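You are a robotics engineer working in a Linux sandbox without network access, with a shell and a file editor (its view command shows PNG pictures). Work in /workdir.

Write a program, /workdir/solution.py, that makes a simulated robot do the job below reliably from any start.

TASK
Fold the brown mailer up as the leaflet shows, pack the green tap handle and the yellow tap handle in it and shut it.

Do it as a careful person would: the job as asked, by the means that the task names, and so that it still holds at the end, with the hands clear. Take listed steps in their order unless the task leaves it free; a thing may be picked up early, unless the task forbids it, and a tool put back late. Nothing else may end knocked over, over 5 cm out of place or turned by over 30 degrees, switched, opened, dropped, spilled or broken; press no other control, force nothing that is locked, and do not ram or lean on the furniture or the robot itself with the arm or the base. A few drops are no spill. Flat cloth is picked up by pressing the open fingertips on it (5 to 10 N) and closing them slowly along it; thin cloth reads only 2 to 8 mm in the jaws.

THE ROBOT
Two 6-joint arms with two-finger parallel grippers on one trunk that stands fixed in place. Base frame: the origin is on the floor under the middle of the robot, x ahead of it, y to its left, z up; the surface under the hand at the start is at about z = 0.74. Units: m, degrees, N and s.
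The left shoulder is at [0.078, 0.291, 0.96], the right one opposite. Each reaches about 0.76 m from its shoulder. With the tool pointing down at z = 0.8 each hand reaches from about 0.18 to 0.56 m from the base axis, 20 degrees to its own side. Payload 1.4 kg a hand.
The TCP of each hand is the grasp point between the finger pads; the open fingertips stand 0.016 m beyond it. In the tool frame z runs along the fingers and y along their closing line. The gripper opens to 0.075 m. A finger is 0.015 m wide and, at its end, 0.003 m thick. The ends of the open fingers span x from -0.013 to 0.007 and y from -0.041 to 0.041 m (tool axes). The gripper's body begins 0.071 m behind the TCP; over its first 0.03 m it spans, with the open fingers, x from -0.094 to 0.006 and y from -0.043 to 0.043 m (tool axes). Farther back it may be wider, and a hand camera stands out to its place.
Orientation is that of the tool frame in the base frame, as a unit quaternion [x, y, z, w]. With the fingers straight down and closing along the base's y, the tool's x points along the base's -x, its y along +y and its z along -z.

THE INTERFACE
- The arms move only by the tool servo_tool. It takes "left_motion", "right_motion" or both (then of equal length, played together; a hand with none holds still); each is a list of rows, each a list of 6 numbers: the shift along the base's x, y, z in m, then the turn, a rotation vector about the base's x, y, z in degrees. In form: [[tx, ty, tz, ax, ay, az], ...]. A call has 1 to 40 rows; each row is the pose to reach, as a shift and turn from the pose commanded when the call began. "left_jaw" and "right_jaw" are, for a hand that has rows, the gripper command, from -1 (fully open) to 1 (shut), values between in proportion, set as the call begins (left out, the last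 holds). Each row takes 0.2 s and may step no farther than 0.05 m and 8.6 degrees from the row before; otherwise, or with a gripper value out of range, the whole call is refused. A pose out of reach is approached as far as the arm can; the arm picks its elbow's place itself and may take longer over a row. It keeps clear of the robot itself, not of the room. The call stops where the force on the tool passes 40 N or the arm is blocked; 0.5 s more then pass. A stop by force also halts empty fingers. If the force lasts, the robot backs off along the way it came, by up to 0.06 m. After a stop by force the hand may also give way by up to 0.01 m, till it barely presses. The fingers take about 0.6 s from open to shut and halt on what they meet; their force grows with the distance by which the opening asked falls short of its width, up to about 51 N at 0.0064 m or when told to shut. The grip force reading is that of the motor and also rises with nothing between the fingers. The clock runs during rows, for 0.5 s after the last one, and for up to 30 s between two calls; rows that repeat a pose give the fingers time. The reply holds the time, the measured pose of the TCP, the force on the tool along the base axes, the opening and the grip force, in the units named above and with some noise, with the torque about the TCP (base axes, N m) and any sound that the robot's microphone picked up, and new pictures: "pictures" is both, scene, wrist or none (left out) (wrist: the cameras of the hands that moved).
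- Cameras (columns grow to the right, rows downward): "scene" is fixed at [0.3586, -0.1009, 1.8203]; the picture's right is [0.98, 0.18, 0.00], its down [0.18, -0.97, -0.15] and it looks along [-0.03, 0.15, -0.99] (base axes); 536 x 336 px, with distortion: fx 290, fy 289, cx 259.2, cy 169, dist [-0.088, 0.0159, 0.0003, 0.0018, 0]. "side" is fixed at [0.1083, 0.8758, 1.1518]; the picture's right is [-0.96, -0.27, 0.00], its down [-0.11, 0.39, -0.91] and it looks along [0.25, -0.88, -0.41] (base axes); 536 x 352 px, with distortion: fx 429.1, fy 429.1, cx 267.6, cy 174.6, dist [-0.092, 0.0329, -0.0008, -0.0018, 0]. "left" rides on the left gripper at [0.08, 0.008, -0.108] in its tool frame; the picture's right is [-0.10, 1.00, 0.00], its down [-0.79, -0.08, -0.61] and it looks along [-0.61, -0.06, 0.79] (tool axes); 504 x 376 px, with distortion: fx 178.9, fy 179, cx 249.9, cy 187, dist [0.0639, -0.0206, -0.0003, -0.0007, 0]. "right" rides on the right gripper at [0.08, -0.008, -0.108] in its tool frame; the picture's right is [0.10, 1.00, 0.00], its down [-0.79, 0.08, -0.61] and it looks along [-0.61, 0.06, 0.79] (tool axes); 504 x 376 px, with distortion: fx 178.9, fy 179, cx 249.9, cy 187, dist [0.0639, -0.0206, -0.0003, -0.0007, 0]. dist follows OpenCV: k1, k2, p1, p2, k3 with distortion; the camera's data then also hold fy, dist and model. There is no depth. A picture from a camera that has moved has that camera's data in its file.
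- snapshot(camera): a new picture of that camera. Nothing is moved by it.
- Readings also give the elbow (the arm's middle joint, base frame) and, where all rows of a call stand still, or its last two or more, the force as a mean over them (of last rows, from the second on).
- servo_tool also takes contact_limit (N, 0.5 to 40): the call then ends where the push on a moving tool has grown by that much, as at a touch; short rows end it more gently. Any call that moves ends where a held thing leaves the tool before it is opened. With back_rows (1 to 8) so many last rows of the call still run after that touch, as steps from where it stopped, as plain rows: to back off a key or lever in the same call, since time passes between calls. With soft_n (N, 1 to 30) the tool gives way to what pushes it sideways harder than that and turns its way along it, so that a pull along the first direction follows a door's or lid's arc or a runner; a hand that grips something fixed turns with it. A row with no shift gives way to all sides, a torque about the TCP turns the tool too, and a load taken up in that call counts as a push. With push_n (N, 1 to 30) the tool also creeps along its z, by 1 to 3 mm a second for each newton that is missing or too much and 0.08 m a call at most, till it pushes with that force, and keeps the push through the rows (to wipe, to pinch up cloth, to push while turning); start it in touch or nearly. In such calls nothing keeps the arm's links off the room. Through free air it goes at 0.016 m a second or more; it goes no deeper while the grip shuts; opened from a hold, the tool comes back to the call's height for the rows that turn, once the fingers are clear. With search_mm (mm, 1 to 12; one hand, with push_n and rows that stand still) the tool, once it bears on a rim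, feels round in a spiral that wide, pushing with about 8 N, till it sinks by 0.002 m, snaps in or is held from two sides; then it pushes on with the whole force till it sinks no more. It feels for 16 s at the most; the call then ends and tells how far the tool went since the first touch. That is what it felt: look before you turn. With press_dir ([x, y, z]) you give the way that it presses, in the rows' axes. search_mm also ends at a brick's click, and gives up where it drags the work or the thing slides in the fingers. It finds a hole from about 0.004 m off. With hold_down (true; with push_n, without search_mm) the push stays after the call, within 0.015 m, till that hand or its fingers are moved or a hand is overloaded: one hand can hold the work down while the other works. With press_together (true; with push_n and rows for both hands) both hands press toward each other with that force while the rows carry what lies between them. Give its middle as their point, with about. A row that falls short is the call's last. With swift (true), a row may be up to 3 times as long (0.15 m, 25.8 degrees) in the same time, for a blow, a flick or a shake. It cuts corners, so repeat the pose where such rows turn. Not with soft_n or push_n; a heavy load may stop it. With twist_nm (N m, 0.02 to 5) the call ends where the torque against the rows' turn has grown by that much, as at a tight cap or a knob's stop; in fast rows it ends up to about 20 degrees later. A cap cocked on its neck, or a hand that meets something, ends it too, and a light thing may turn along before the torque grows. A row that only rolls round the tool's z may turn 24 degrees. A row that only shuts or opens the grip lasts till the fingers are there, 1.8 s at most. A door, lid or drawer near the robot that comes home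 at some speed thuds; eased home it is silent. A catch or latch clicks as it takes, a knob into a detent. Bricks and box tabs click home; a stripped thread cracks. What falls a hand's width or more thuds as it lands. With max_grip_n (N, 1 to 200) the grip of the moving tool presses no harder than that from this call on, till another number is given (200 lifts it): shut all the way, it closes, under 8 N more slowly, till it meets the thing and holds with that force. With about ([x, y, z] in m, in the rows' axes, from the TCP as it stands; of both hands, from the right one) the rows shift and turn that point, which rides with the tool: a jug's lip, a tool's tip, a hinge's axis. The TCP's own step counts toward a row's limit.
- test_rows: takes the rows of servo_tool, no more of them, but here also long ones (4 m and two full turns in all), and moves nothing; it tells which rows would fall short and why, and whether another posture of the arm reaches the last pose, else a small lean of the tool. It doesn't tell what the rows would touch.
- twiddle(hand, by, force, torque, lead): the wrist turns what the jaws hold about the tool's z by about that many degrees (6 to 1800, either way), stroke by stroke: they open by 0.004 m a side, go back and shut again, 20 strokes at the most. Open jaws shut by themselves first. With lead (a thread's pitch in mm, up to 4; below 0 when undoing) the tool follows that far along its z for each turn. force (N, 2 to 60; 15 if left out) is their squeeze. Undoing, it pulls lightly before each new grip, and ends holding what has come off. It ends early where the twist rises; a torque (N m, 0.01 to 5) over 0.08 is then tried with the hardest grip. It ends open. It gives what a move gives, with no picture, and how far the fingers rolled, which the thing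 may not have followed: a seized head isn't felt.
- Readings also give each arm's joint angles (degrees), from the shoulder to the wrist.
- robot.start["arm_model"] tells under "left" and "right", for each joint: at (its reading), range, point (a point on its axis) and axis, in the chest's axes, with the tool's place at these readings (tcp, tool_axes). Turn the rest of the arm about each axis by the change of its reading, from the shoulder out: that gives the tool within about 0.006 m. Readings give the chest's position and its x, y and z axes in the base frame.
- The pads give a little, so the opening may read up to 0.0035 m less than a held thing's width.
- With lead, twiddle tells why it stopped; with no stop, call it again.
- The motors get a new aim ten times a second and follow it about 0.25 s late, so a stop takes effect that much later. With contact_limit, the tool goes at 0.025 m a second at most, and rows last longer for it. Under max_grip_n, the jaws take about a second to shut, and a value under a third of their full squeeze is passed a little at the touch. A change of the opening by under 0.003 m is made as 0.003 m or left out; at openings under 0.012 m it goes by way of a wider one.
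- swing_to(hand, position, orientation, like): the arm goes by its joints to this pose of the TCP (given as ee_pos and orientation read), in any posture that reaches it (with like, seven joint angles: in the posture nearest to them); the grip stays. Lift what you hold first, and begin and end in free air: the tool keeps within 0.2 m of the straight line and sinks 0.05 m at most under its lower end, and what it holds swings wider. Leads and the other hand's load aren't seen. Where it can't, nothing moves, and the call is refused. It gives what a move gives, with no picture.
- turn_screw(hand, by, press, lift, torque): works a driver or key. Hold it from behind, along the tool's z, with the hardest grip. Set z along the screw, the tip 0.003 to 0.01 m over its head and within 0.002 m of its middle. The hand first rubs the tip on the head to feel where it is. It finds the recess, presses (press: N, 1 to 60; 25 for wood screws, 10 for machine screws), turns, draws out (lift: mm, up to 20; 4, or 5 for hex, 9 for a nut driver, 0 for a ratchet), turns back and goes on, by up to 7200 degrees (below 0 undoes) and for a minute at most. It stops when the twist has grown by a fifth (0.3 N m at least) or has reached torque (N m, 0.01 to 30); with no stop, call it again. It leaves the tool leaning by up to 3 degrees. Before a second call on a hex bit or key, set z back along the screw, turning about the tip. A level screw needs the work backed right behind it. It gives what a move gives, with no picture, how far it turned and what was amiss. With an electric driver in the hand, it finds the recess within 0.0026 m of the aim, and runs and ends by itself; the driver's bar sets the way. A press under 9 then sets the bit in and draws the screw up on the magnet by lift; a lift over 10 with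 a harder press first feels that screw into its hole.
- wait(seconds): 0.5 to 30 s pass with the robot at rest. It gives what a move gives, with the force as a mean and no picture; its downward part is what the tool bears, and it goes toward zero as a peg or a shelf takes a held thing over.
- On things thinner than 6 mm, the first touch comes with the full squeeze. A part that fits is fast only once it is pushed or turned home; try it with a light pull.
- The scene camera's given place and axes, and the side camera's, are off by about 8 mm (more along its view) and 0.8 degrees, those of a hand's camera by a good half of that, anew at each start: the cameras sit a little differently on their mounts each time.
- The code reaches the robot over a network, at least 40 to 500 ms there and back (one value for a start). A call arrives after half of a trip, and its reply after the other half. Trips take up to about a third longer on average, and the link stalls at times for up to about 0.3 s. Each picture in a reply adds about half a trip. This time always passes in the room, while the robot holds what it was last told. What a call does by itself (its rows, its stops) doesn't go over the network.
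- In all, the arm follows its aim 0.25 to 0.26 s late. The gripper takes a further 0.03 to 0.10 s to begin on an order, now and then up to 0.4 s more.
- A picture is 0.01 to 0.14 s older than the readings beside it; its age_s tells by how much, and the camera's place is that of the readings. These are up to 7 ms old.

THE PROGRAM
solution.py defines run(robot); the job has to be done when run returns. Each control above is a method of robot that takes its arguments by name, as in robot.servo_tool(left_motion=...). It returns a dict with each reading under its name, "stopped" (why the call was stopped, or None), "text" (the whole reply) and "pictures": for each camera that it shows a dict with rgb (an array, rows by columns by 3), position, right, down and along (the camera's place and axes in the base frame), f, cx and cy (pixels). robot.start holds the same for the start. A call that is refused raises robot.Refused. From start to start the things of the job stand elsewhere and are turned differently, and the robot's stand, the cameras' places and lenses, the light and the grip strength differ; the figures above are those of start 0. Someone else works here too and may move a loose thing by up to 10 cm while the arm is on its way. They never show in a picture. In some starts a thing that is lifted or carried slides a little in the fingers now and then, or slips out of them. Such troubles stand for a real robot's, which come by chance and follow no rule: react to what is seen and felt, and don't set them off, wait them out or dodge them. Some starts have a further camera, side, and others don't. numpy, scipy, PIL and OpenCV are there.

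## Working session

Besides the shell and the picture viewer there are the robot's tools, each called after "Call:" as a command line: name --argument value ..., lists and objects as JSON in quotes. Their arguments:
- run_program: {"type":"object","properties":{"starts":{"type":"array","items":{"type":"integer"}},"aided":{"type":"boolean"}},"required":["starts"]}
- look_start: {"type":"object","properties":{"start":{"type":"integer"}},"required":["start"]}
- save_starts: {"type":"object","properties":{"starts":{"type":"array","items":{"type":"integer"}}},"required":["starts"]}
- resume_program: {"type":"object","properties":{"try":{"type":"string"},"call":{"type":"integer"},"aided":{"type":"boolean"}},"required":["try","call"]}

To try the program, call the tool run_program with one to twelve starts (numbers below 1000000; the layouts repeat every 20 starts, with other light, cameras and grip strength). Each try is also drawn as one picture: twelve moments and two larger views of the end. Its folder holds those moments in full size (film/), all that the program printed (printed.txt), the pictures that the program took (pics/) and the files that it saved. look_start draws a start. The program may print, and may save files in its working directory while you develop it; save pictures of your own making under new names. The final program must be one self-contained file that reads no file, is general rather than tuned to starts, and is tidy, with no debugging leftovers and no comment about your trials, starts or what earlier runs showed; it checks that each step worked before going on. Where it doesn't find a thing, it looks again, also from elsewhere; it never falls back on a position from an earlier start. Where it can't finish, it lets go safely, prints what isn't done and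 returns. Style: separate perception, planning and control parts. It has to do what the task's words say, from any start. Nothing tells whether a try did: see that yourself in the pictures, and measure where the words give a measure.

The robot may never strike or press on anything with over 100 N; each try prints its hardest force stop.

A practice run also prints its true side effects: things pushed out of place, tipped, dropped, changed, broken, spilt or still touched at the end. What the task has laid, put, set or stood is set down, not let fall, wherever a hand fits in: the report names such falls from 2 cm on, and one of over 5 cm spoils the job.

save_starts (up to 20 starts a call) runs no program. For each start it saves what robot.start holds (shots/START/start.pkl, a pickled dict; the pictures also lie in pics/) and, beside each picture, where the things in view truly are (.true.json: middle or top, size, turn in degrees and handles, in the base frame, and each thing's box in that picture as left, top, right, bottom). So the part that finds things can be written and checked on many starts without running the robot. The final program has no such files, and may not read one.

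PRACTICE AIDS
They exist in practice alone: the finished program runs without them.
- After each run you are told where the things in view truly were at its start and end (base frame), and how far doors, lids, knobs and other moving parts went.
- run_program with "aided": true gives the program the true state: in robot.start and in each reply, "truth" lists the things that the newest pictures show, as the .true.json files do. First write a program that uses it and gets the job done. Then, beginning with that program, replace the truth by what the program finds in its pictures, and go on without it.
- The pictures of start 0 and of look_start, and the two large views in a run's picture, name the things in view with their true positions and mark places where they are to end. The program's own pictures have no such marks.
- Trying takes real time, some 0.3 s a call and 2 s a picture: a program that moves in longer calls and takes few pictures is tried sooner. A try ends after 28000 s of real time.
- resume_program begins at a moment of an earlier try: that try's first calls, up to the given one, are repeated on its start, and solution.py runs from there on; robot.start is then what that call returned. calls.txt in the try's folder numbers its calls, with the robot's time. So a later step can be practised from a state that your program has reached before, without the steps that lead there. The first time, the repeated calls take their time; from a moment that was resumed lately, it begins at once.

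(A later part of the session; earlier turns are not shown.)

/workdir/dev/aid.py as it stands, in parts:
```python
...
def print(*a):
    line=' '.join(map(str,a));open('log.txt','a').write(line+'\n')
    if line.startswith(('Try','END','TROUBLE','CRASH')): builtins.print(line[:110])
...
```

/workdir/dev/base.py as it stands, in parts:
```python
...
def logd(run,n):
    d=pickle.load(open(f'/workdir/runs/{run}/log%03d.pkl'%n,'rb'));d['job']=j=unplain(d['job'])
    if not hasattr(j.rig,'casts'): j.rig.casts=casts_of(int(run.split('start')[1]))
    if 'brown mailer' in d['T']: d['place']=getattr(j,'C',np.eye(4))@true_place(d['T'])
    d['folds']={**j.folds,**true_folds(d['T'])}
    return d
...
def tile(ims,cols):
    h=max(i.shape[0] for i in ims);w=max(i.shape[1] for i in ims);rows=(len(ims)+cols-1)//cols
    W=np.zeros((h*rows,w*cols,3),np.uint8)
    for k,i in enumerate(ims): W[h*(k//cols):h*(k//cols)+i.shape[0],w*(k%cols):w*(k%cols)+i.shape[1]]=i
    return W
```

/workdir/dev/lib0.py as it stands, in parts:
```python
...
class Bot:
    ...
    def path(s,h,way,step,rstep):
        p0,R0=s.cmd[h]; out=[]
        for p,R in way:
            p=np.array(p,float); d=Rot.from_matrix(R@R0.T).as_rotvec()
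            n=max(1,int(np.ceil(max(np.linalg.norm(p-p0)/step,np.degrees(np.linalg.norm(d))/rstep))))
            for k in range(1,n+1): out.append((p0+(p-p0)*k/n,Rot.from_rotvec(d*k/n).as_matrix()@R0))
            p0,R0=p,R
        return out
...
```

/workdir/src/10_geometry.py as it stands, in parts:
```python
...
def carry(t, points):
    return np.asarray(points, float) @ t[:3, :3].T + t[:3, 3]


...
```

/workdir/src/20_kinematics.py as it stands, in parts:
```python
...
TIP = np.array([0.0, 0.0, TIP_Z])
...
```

Call:
run_program --starts '[270,290]' --aided true

```text
start 270: the program ran to its end; ended at 257 s after 127 calls; force stops 0; side effects: none; picture: runs/093_start270/film.png
truly, at the start (base frame, m): brown mailer middle [0.512, -0.14, 0.741], turned 118.0 degrees; green tap handle middle [0.699, 0.298, 0.749], turned -130.0 degrees; brown mailer inside top [0.508, -0.142, 0.743], turned 118.0 degrees; yellow tap handle middle [0.397, -0.43, 0.749], turned -70.0 degrees; brown mailer tuck flap middle [0.3, -0.251, 0.741], turned to -0.0 degrees (shut 90.0, open 0.0); brown mailer lid middle [0.368, -0.215, 0.741], turned to -0.0 degrees (shut 90.0, open 0.0); brown mailer right lid wing middle [0.315, -0.114, 0.741], turned to 0.0 degrees (shut 90.0, open 0.0); brown mailer back wall middle [0.439, -0.178, 0.741], turned to -0.0 degrees (shut 90.0, open 0.0); brown mailer left lid wing middle [0.421, -0.316, 0.741], turned to 0.0 degrees (shut 90.0, open 0.0); brown mailer right back ear middle [0.384, -0.069, 0.741], turned to 0.0 degrees (shut 90.0, open 0.0); brown mailer left back ear middle [0.497, -0.286, 0.741], turned to 0.0 degrees (shut 90.0, open 0.0); brown mailer right outer wall middle [0.45, -0.021, 0.741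], turned to -0.0 degrees (shut 90.0, open 0.0); brown mailer left outer wall middle [0.574, -0.259, 0.741], turned to -0.0 degrees (shut 90.0, open 0.0); brown mailer right wall top middle [0.434, 0.009, 0.741], turned to -0.0 degrees (shut 90.0, open 0.0); brown mailer left wall top middle [0.59, -0.289, 0.741], turned to -0.0 degrees (shut 90.0, open 0.0); brown mailer right inner wall middle [0.419, 0.038, 0.741], turned to -0.0 degrees (shut 90.0, open 0.0)
truly, at the end (base frame, m): brown mailer middle [0.512, -0.14, 0.741], turned 118.0 degrees; green tap handle middle [0.429, 0.4, 0.749], turned 178.0 degrees; brown mailer inside top [0.508, -0.142, 0.743], turned 118.0 degrees; yellow tap handle middle [0.394, -0.423, 0.749], turned -2.0 degrees; brown mailer left lid wing middle [0.421, -0.316, 0.741], turned to 0.0 degrees (shut 90.0, open 0.0); brown mailer tuck flap middle [0.3, -0.251, 0.741], turned to -0.0 degrees (shut 90.0, open 0.0); brown mailer lid middle [0.368, -0.215, 0.741], turned to -0.0 degrees (shut 90.0, open 0.0); brown mailer left back ear middle [0.497, -0.286, 0.741], turned to 0.0 degrees (shut 90.0, open 0.0)
truly, parts that move: brown mailer tuck flap turns from 90 (shut) to 0 (open) degrees: -0 at the start, -0 to -0 on the way, -0 at the end; brown mailer lid turns from 90 (shut) to 0 (open) degrees: -0 at the start, -0 to -0 on the way, -0 at the end; brown mailer right lid wing turns from 90 (shut) to 0 (open) degrees: 0 at the start, 0 to 0 on the way, 0 at the end; brown mailer back wall turns from 90 (shut) to 0 (open) degrees: -0 at the start, -0 to -0 on the way, -0 at the end; brown mailer left lid wing turns from 90 (shut) to 0 (open) degrees: 0 at the start, 0 to 0 on the way, 0 at the end; brown mailer right back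 ear turns from 90 (shut) to 0 (open) degrees: 0 at the start, 0 to 0 on the way, 0 at the end; brown mailer left back ear turns from 90 (shut) to 0 (open) degrees: 0 at the start, 0 to 0 on the way, 0 at the end; brown mailer right outer wall turns from 90 (shut) to 0 (open) degrees: -0 at the start, -0 to -0 on the way, -0 at the end
Try 1 to square the blank up: an arm has no free way to where it has to go.
Try 2 to square the blank up: an arm has no free way to where it has to go.
TROUBLE 2 square the blank up

start 290: the program ran to its end; ended at 312 s after 149 calls; force stops 1, the hardest at 40 N; side effects: none; picture: runs/093_start290/film.png
truly, at the start (base frame, m): brown mailer middle [0.512, -0.14, 0.741], turned 118.0 degrees; green tap handle middle [0.699, 0.298, 0.749], turned -130.0 degrees; brown mailer inside top [0.508, -0.142, 0.743], turned 118.0 degrees; yellow tap handle middle [0.397, -0.43, 0.749], turned -70.0 degrees; brown mailer right lid wing middle [0.315, -0.114, 0.741], turned to 0.0 degrees (shut 90.0, open 0.0); brown mailer tuck flap middle [0.3, -0.251, 0.741], turned to -0.0 degrees (shut 90.0, open 0.0); brown mailer lid middle [0.368, -0.215, 0.741], turned to -0.0 degrees (shut 90.0, open 0.0); brown mailer right back ear middle [0.384, -0.069, 0.741], turned to 0.0 degrees (shut 90.0, open 0.0); brown mailer back wall middle [0.439, -0.178, 0.741], turned to -0.0 degrees (shut 90.0, open 0.0); brown mailer left lid wing middle [0.421, -0.316, 0.741], turned to 0.0 degrees (shut 90.0, open 0.0); brown mailer right outer wall middle [0.45, -0.021, 0.741], turned to -0.0 degrees (shut 90.0, open 0.0); brown mailer right wall top middle [0.434, 0.009, 0.741], turned to -0.0 degrees (shut 90.0, open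 0.0); brown mailer left back ear middle [0.497, -0.286, 0.741], turned to 0.0 degrees (shut 90.0, open 0.0); brown mailer right inner wall middle [0.419, 0.038, 0.741], turned to -0.0 degrees (shut 90.0, open 0.0); brown mailer right front ear middle [0.527, 0.006, 0.741], turned to -0.0 degrees (shut 90.0, open 0.0); brown mailer left outer wall middle [0.574, -0.259, 0.741], turned to -0.0 degrees (shut 90.0, open 0.0)
truly, at the end (base frame, m): brown mailer middle [0.512, -0.14, 0.741], turned 118.0 degrees; green tap handle middle [0.412, 0.4, 0.749], turned 179.0 degrees; brown mailer inside top [0.508, -0.142, 0.743], turned 118.0 degrees; yellow tap handle middle [0.396, -0.417, 0.749], turned -2.0 degrees; brown mailer left lid wing middle [0.421, -0.316, 0.741], turned to 0.0 degrees (shut 90.0, open 0.0); brown mailer tuck flap middle [0.3, -0.251, 0.741], turned to -0.0 degrees (shut 90.0, open 0.0); brown mailer lid middle [0.368, -0.215, 0.741], turned to -0.0 degrees (shut 90.0, open 0.0); brown mailer left back ear middle [0.497, -0.286, 0.741], turned to 0.0 degrees (shut 90.0, open 0.0); brown mailer back wall middle [0.439, -0.178, 0.741], turned to -0.0 degrees (shut 90.0, open 0.0)
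truly, parts that move: brown mailer right lid wing turns from 90 (shut) to 0 (open) degrees: 0 at the start, 0 to 0 on the way, 0 at the end; brown mailer tuck flap turns from 90 (shut) to 0 (open) degrees: -0 at the start, -0 to -0 on the way, -0 at the end; brown mailer lid turns from 90 (shut) to 0 (open) degrees: -0 at the start, -0 to -0 on the way, -0 at the end; brown mailer right back ear turns from 90 (shut) to 0 (open) degrees: 0 at the start, 0 to 0 on the way, 0 at the end; brown mailer back wall turns from 90 (shut) to 0 (open) degrees: -0 at the start, -0 to -0 on the way, -0 at the end; brown mailer left lid wing turns from 90 (shut) to 0 (open) degrees: 0 at the start, 0 to 0 on the way, 0 at the end; brown mailer right outer wall turns from 90 (shut) to 0 (open) degrees: -0 at the start, -0 to -0 on the way, -0 at the end; brown mailer right wall top turns from 90 (shut) to 0 (open) degrees: -0 at the start, -0 to -0 on the way, -0 at the end
Try 1 to lay the handles aside: a move ended early: stopped in row 10 (left hand): the force on the tool passe
Try 1 to square the blank up: an arm has no free way to where it has to go.
Try 2 to square the blank up: an arm has no free way to where it has to go.
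TROUBLE 2 square the blank up
```

```bash
cd /workdir; cat runs/093_start270/log.txt; echo; cat runs/093_start290/log.txt
```

```text
== 0 find the things and calibrate the arms call 0 t 0
cal: place off [-2.04 13.59  1.21] leaflet [779.82 -41.15   2.99]
== 1 lay the handles aside call 50 t 107
2 green [684.0, 318.0, -129.0] off [-3.5, 2.9, 0.0]
  c59 l -339,-355,60 m1,-3,-3 p0,0,0 o0  
3 green [616.0, 372.0, -130.0] off [-3.7, 0.8, -2.2]
4 green [618.0, 374.0, -126.0] off [-1.0, 3.0, 1.5]
  pinch the green handle 35.4
  regauge green 2.3 true [11.2 -0.5] o 35.4
  regauge green 2.3 true [17.2 -1.5] o 35.4
  regauge green 2.3 true [17.5 -1.7] o 35.4
  regauge green 2.3 true [17.6 -2.3] o 35.4
5 green [411.0, 415.0, 179.0] off [-4.8, 3.0, -0.5]
6 yellow [395.0, -424.0, -66.0] off [-5.7, -5.2, 2.5]
7 yellow [400.0, -423.0, -68.0] off [-1.2, -4.1, 1.3]
  pinch the yellow handle 35.8
  regauge yellow 15.4 true [17.9 -1. ] o 35.8
  regauge yellow 15.4 true [16.2 -2.6] o 35.8
  regauge yellow 14.9 true [17.1 -2.3] o 35.8
  regauge yellow 15.4 true [16.4 -2.6] o 35.8
8 yellow [399.0, -415.0, 0.0] off [1.3, -2.9, 0.8]
== 2 square the blank up call 111 t 226
Try 1 to square the blank up: an arm has no free way to where it has to go.
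  at ['lay_blank_out:2066', 'square_blank:2062', 'slide:2046', 'travel:1757', 'plan:1095']
  state 
10 take_stock c119 [509.9, -127.0, -150.9] d[0, -1, 0] e[-0.0, -0.6, -0.1] fit148  | 
Try 2 to square the blank up: an arm has no free way to where it has to go.
  at ['lay_blank_out:2066', 'square_blank:2062', 'slide:2046', 'travel:1757', 'plan:1095']
  state 
TROUBLE 2 square the blank up

== 0 find the things and calibrate the arms call 0 t 0
cal: place off [0.41 5.07 0.17] leaflet [784.02 -54.41   1.45]
== 1 lay the handles aside call 50 t 110
2 green [696.0, 306.0, -130.0] off [-2.1, 2.2, -0.2]
  STOP stopped in row 10 (left hand): the force on the tool passed its limit at 40 N (the readings are from
Try 1 to lay the handles aside: a move ended early: stopped in row 10 (left hand): the force on the tool passed its limit at 40 N (the readings are from after the stop); the commanded pose is now the measured one.
  at ['park_handles:2010', 'move_handle:1984', 'pick:1957', 'fetch:1947', 'move:2484', 'move:1630', 'play:1671']
  state 
4 take_stock c73 [511.7, -134.2, -151.8] d[-1, 1, 0] e[-0.7, 0.7, 0.0] fit148  | 
5 green [692.0, 309.0, -129.0] off [-5.5, 4.9, 1.1]
  c81 l -337,-357,55 m1,-3,2 p0,0,0 o0 box0,1,0 
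6 green [610.0, 379.0, -128.0] off [-16.9, 18.4, 3.3]
7 green [617.0, 369.0, -130.0] off [-9.7, 8.4, 0.8]
  pinch the green handle 35.5
  regauge green 10.4 true [15.9 -9.5] o 35.5
  regauge green 9.1 true [20.2 -9.8] o 35.5
  regauge green 10.1 true [ 20.9 -10.6] o 35.5
  regauge green 9.3 true [20.7 -9.7] o 35.5
8 green [407.0, 416.0, 179.0] off [-3.9, 11.5, -0.4]
9 yellow [397.0, -430.0, -68.0] off [-1.4, -4.4, 2.3]
10 yellow [397.0, -430.0, -69.0] off [-1.4, -4.9, 1.1]
  pinch the yellow handle 35.9
  regauge yellow 15.2 true [17.1 -1.3] o 35.9
  regauge yellow 15.6 true [17.1 -2.1] o 35.9
  regauge yellow 16.0 true [16.1 -2.3] o 35.9
  regauge yellow 16.0 true [16.2 -1.8] o 35.9
11 yellow [399.0, -415.0, -1.0] off [1.3, -3.2, 0.6]
== 2 square the blank up call 133 t 280
Try 1 to square the blank up: an arm has no free way to where it has to go.
  at ['lay_blank_out:2066', 'square_blank:2062', 'slide:2046', 'travel:1757', 'plan:1095']
  state 
13 take_stock c141 [511.8, -134.6, -151.8] d[0, 0, 0] e[-0.6, 0.3, -0.0] fit149  | 
Try 2 to square the blank up: an arm has no free way to where it has to go.
  at ['lay_blank_out:2066', 'square_blank:2062', 'slide:2046', 'travel:1757', 'plan:1095']
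  state 
TROUBLE 2 square the blank up
```

View /workdir/runs/093_start290/film.png

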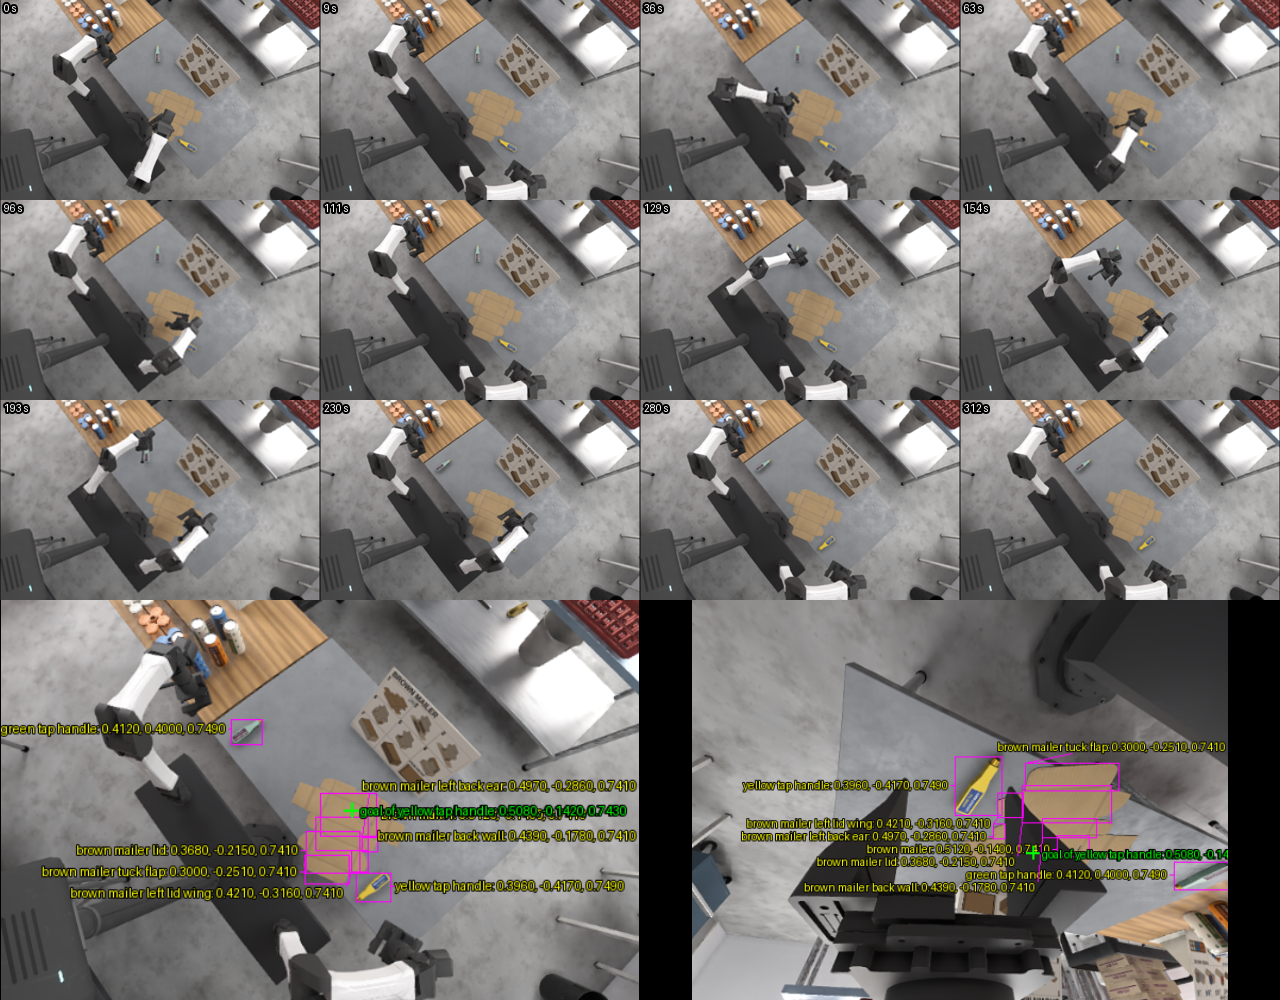

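```bash
cd /workdir; sed -n 55,64p runs/093_start290/calls.txt | cut -c1-400; cat > /tmp/f2.py <<'EOF'
import sys
sys.path.insert(0,'/workdir/dev')
from base import *
d=logd('093_start290',3);j=d['job'];a=j.rig.arms['left'];print(d['kind'],a.q,a.force,carry(a.pose,TIP));print(j.rig.reply['text'][:900])
ims=[cv2.imdecode(d['pics'][c]['rgb'],1)[...,::-1] for c in ('scene','left')]
cv2.imwrite('/workdir/v/s.png',tile(ims,2))
for st in (270,290):
  d=logd(f'093_start{st}',2);j=d['job']
  for h,a in j.rig.arms.items(): print(st,h,(a.nominal.rest-a.chain.rest).round(1))
EOF
python3 /tmp/f2.py; sed -n 1,223p src/30_perception.py
```

```text
55 122.1 s servo_tool
56 123.9 s servo_tool
57 125.6 s servo_tool
58 128.7 s servo_tool
59 129.2 s snapshot
60 129.9 s snapshot
61 130.7 s snapshot
62 132.5 s servo_tool
63 133.9 s servo_tool
64 136.6 s servo_tool
fail [  7.72  70.66  54.63  14.27  92.15 -82.99] [-4.3 -0.1 -0.5] [719.93 272.55 743.17]
time_s: 128.7
left_ee_pos: [0.7152, 0.2613, 0.7699]
left_orientation: [0.663, 0.664, 0.225, 0.263]
left_wrist_force: [-4.3, -0.1, -0.5]
left_moment: [0.0, -0.11, 0.02]
left_gripper_width: 0.0
left_grasp_force: 0.0
left_joint angles: [7.8, 70.7, 0.0, 54.4, 14.5, 92.3, -82.9]
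left_elbow: [0.3271, 0.2631, 1.0471]
right_ee_pos: [0.2817, -0.5192, 0.9795]
right_orientation: [-0.17, 0.985, -0.001, 0.003]
right_wrist_force: [-0.3, -0.1, 0.1]
right_moment: [0.02, -0.03, 0.05]
right_gripper_width: 0.0749
right_grasp_force: 0.1
right_joint angles: [-37.9, 13.1, 0.0, 90.0, 76.6, 89.8, -57.5]
right_elbow: [0.1231, -0.3491, 1.2174]
left joints allow a turn about the tool's z of: [30.0, -200.0]
chest position: [-0.0, -0.0002, 0.9601]
chest axes: [[1.0, 0.0, 0.0], [0.0, 1.0, 0.0], [0.0, 0.0, 1.0]]
stops so far: 1, the hardest at 40 N
stopped in row 10 (left hand): the force on the tool passed its limit 
270 left [-1.4  0.2  0.1  3.4  0.7 -3.3]
270 right [ 1.3 -0.3  0.6 -1.2  0.1  3.8]
290 left [-0.8  2.4 -3.4  4.7  0.6 -3.3]
290 right [ 0.2 -0.3  0.8 -1.3 -0.   3.7]
# ======================================================================================
# Perception
# ======================================================================================

def ramp(values, low, high):
    return np.clip((values - low) / (high - low), 0, 1)


def colour_cast(rgb):
    """The tint of what is grey in a picture that shows more of the table than of the card."""
    rgb = np.asarray(rgb, np.float32) + 2
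    grey = rgb.mean(axis=2, keepdims=True)
    tint = (rgb / grey)[((grey > 45) & (grey < 235))[..., 0]]
    warmth = tint[:, 0] - tint[:, 2]
    cast = np.median(tint[warmth <= np.median(warmth)], axis=0)
    for spread in (0.08, 0.05):
        cast = np.median(tint[np.abs(tint - cast).max(axis=1) < spread], axis=0)
    return cast


def camera_pose(picture):
    return pose(axes(picture["along"], picture["right"]), np.array(picture["position"]) * 1000)


class View:
    """One picture, with its lens and the pose (camera to base frame) at which it is taken to be."""

    def __init__(self, name, picture, cast):
        self.name = name
        self.rgb = (np.asarray(picture["rgb"], np.float32) + 2) / cast
        self.focal = np.array([picture["f"], picture.get("fy", picture["f"])])
        self.centre = np.array([picture["cx"], picture["cy"]])
        self.dist = np.array(picture.get("dist", np.zeros(5)), float)
        self.pose = self.given = camera_pose(picture)
        self.grey = self.rgb.mean(axis=2)
        self.red_over_blue = self.rgb[..., 0] - self.rgb[..., 2]
        red, green, blue = np.moveaxis(cv2.GaussianBlur(self.rgb, (0, 0), 0.7), 2, 0)
        self.warmth = (red - blue) / (red + blue + 10)
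        self.greenness = (2 * green - red - blue) / (2 * green + red + blue + 20)
        self.clear = np.ones(self.grey.shape, np.uint8)
        self.joints = None
        self.opening = None

    def pixels(self, local):
        """Pixels of points given in the camera's frame."""
        xy = local[..., :2] / np.maximum(local[..., 2:], 1.0)
        x, y = xy[..., 0], xy[..., 1]
        r2 = np.minimum(x * x + y * y, 3.5)
        k1, k2, p1, p2, k3 = self.dist
        bent = xy * (1 + r2 * (k1 + r2 * (k2 + r2 * k3)))[..., None]
        bent += np.stack([2 * p1 * x * y + p2 * (r2 + 2 * x * x), p1 * (r2 + 2 * y * y) + 2 * p2 * x * y], -1)
        return bent * self.focal + self.centre

    def project(self, points):
        return self.pixels(carry(inverse(self.pose), points))

    def read(self, image, points):
        """An image's values where these points show; 0 for those that don't."""
        local = carry(inverse(self.pose), points)
        pixels = self.pixels(local).astype(np.float32).reshape(len(points), -1, 2)
        values = cv2.remap((image * self.clear).astype(np.float32), pixels, None, cv2.INTER_LINEAR)
        return values.reshape(local.shape[:-1]) * (local[..., 2] > 30)

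    def hide(self, parts, margin=3):
        """Leaves out of account what these convex parts cover."""
        for part in parts:
            local = carry(inverse(self.pose), part)
            local = local[local[:, 2] > 30]
            if len(local) > 2:
                hull = cv2.convexHull(np.int32(np.round(self.pixels(local))))
                cv2.fillConvexPoly(self.clear, hull, 0)
                cv2.polylines(self.clear, [hull], True, 0, 2 * margin)

    @cached_property
    def slopes(self):
        """The gradients of the card's colour and of the grey, as shares of the brightness thereabouts."""
        bright = cv2.GaussianBlur(self.grey, (0, 0), 1.5) + 15
        return np.dstack([np.gradient(cv2.GaussianBlur(image, (0, 0), 0.7), axis=axis) / bright
                          for image in (self.red_over_blue, self.grey) for axis in (1, 0)])

    @property
    def card(self):
        """1 where the picture has the card's colour, -1 where it has not."""
        return 2 * ramp(self.warmth, 0.1, 0.24) - 1


def sample(image, pixels):
    return map_coordinates(image, [pixels[..., 1], pixels[..., 0]], order=1, cval=np.nan)


def strongest(response, offsets):
    """Offset, to a fraction of a step, and height of the peak in each row."""
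    response = np.nan_to_num(response)
    rows = np.arange(len(response))
    k = response[:, 1:-1].argmax(axis=1) + 1
    a, b, c = response[rows, k - 1], response[rows, k], response[rows, k + 1]
    shift = np.clip(0.5 * (a - c) / np.minimum(a - 2 * b + c, -1e-9), -1, 1)
    return offsets[k] + shift * (offsets[1] - offsets[0]), b, k


def image_normals(view, local, along, outward):
    """Pixels of edge points given in the camera's frame, and the edges' outward normals there."""
    uv = view.pixels(local)
    normals = unit((view.pixels(local + along) - uv)[:, ::-1] * [1, -1])
    return uv, normals * np.sign(((view.pixels(local + outward) - uv) * normals).sum(axis=1))[:, None]


def blank_outline(spacing=4.0):
    """Points on the top face's outline of the flat blank, with outward normals; slits are left out."""
    points, normals = [], []
    for _, _, _, outline in PANELS.values():
        corners = np.array([c[:2] for c in outline], float)
        turn = np.sign(cv2.contourArea(corners.astype(np.float32), oriented=True))
        for a, b, (_, _, cut) in zip(corners, np.roll(corners, -1, axis=0), outline):
            length = np.linalg.norm(b - a)
            if cut and length > 5:
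                count = max(1, int(length / spacing))
                points += [a + (b - a) * (k + 0.5) / count for k in range(count)]
                normals += [turn * np.array([b[1] - a[1], a[0] - b[0]]) / length] * count
    points, normals = np.array(points), np.array(normals)
    free = panel_at(points + 4.5 * normals) < 0
    return np.c_[points[free], np.full(free.sum(), CARD)], np.c_[normals[free], np.zeros(free.sum())]


def panel_map():
    """The panels' numbers in the flat blank at a pixel a mm, its origin at MAP_ORIGIN; -1 off the blank."""
    numbers = np.full((2 * MAP_ORIGIN, 2 * MAP_ORIGIN), -1, np.int16)
    for number, (_, _, _, outline) in enumerate(PANELS.values()):
        cv2.fillPoly(numbers, [np.int32(np.round([np.add(c[:2], MAP_ORIGIN) for c in outline]))], number)
    return numbers


def panel_at(points):
    ij = np.clip(points[..., :2] + MAP_ORIGIN + 0.5, 0, 2 * MAP_ORIGIN - 1).astype(int)
    return PANEL_MAP[ij[..., 1], ij[..., 0]]


MAP_ORIGIN = 320
PANEL_MAP = panel_map()
OUTLINE, OUTLINE_NORMALS = blank_outline()


def find_outline(view, blank_to_camera, reach):
    """Where the card's colour ends near each point of the flat blank's outline: points, pixels, normals."""
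    local, turn = carry(blank_to_camera, OUTLINE), blank_to_camera[:3, :3].T
    uv, normals = image_normals(view, local, np.cross(OUTLINE_NORMALS, [0, 0, 1]) @ turn, OUTLINE_NORMALS @ turn)
    offsets = np.arange(-reach - 4, reach + 4.01, 0.5)
    line = uv[:, None] + normals[:, None] * offsets[:, None]
    warmth, grey = sample(view.red_over_blue, line), sample(view.grey, line)
    fall = -gaussian_filter1d(np.nan_to_num(warmth), 2, axis=1, order=1)[:, 7:-7]
    offset, strength, k = strongest(fall, offsets[7:-7])
    rows = np.arange(len(uv))
    inside, outside = grey[rows, k], grey[rows, k + 14]
    good = (strength > 0.016 * inside) & (outside > 0.55 * inside) & np.isfinite(grey).all(axis=1) & (local[:, 2] > 30)
    good &= sample(view.clear.astype(np.float32), uv + normals * offset[:, None]) > 0.9
    if view.joints is not None:
        good &= uv[:, 1] < view.centre[1] + 70
    return OUTLINE[good], (uv + normals * offset[:, None])[good], normals[good]


SIGHT_PIVOT = np.array([0, 0, 150.0])
ARM_NOISE = np.array([0.25, 0.25, 0.25, 0.8, 0.8, 0.8])


def pose_error(t):
    """A small move in a camera's frame, as a turn about and a shift of a point near the fingertips."""
    return np.r_[rotation_vector(t), carry(t, SIGHT_PIVOT) - SIGHT_PIVOT]


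def align_blank(view, blank_to_camera, reaches=(14, 8, 4, 2, 2)):
    """The flat blank's pose in a camera's frame, from a guess; its weight, and how many edge points fit."""
    x = np.zeros(6)

    def moved(x):
        return pose(None, x[3:]) @ turn_about(SIGHT_PIVOT, x[:3]) @ blank_to_camera

    for reach in reaches:
        points, pixels, normals = find_outline(view, moved(x), reach)
        fit = least_squares(lambda x: np.r_[((view.pixels(carry(moved(x), points)) - pixels) * normals).sum(axis=1),
                                            x[:3] / 12, x[3:] / 33], x, loss="cauchy", f_scale=reach / 6)
        x = fit.x
    covariance = np.linalg.inv(fit.jac.T @ fit.jac + 1e-4 * np.eye(6)) + np.diag(ARM_NOISE ** 2)
    return moved(x), np.linalg.inv(np.linalg.cholesky(covariance)), int((np.abs(fit.fun[:-6]) < 0.8).sum())


FINGER_EDGES = (((7, 2.6, 13), (7, 4.85, 0), (0, 1, 0)), ((7, 4.8, 0), (7, 6.3, -9), (0, 1, 0)),
                ((7, 7.5, -13), (7, 19.6, -42), (0, 1, 0)), ((-6.8, 0.3, 15.8), (-30.6, 0.3, -17.4), (0, -1, 0)))


def finger_edges(opening):
    """Points, directions and outward normals of the fingers' outlines as the hand's camera sees them."""
    points, along, outward = [], [], []
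    for s in (1, -1):
        flip = np.array([1, s, 1])
        for a, b, out in FINGER_EDGES:
            a, b = ((np.array(p) + [0, opening / 2, 0]) * flip for p in (a, b))
            for share in np.linspace(0.05, 0.95, 8):
                points.append(a + (b - a) * share)
                along.append(unit(b - a))
                outward.append(np.array(out) * flip)
    return np.array(points), np.array(along), np.array(outward, float)


def find_fingers(views, mount):
    """How far a hand's camera sits from its given place, from the outline of the fingers in its pictures."""
    view = views[0]
    bright = np.log(np.max([v.rgb.max(axis=2) for v in views], axis=0) + 10)
    points, along, outward = finger_edges(np.median([v.opening for v in views]))
    shift = np.zeros(3)
    for reach in (12, 8, 4, 2):
        to_camera = inverse(pose(None, shift) @ mount)
        turn = to_camera[:3, :3].T
        uv, normals = image_normals(view, carry(to_camera, points), along @ turn, outward @ turn)
        offsets = np.arange(-reach - 3, reach + 3.01, 0.5)
        profile = np.exp(sample(bright, uv[:, None] + normals[:, None] * offsets[:, None]))
        offset, _, _ = strongest(gaussian_filter1d(profile, 2, axis=1, order=1)[:, 5:-5], offsets[5:-5])
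        pixels = uv + normals * offset[:, None]
        fit = least_squares(lambda x: np.r_[((view.pixels(carry(inverse(pose(None, x) @ mount), points)) - pixels)
                                             * normals).sum(axis=1), x / 10], shift, loss="cauchy", f_scale=reach / 5)
        shift = fit.x
    return shift
```

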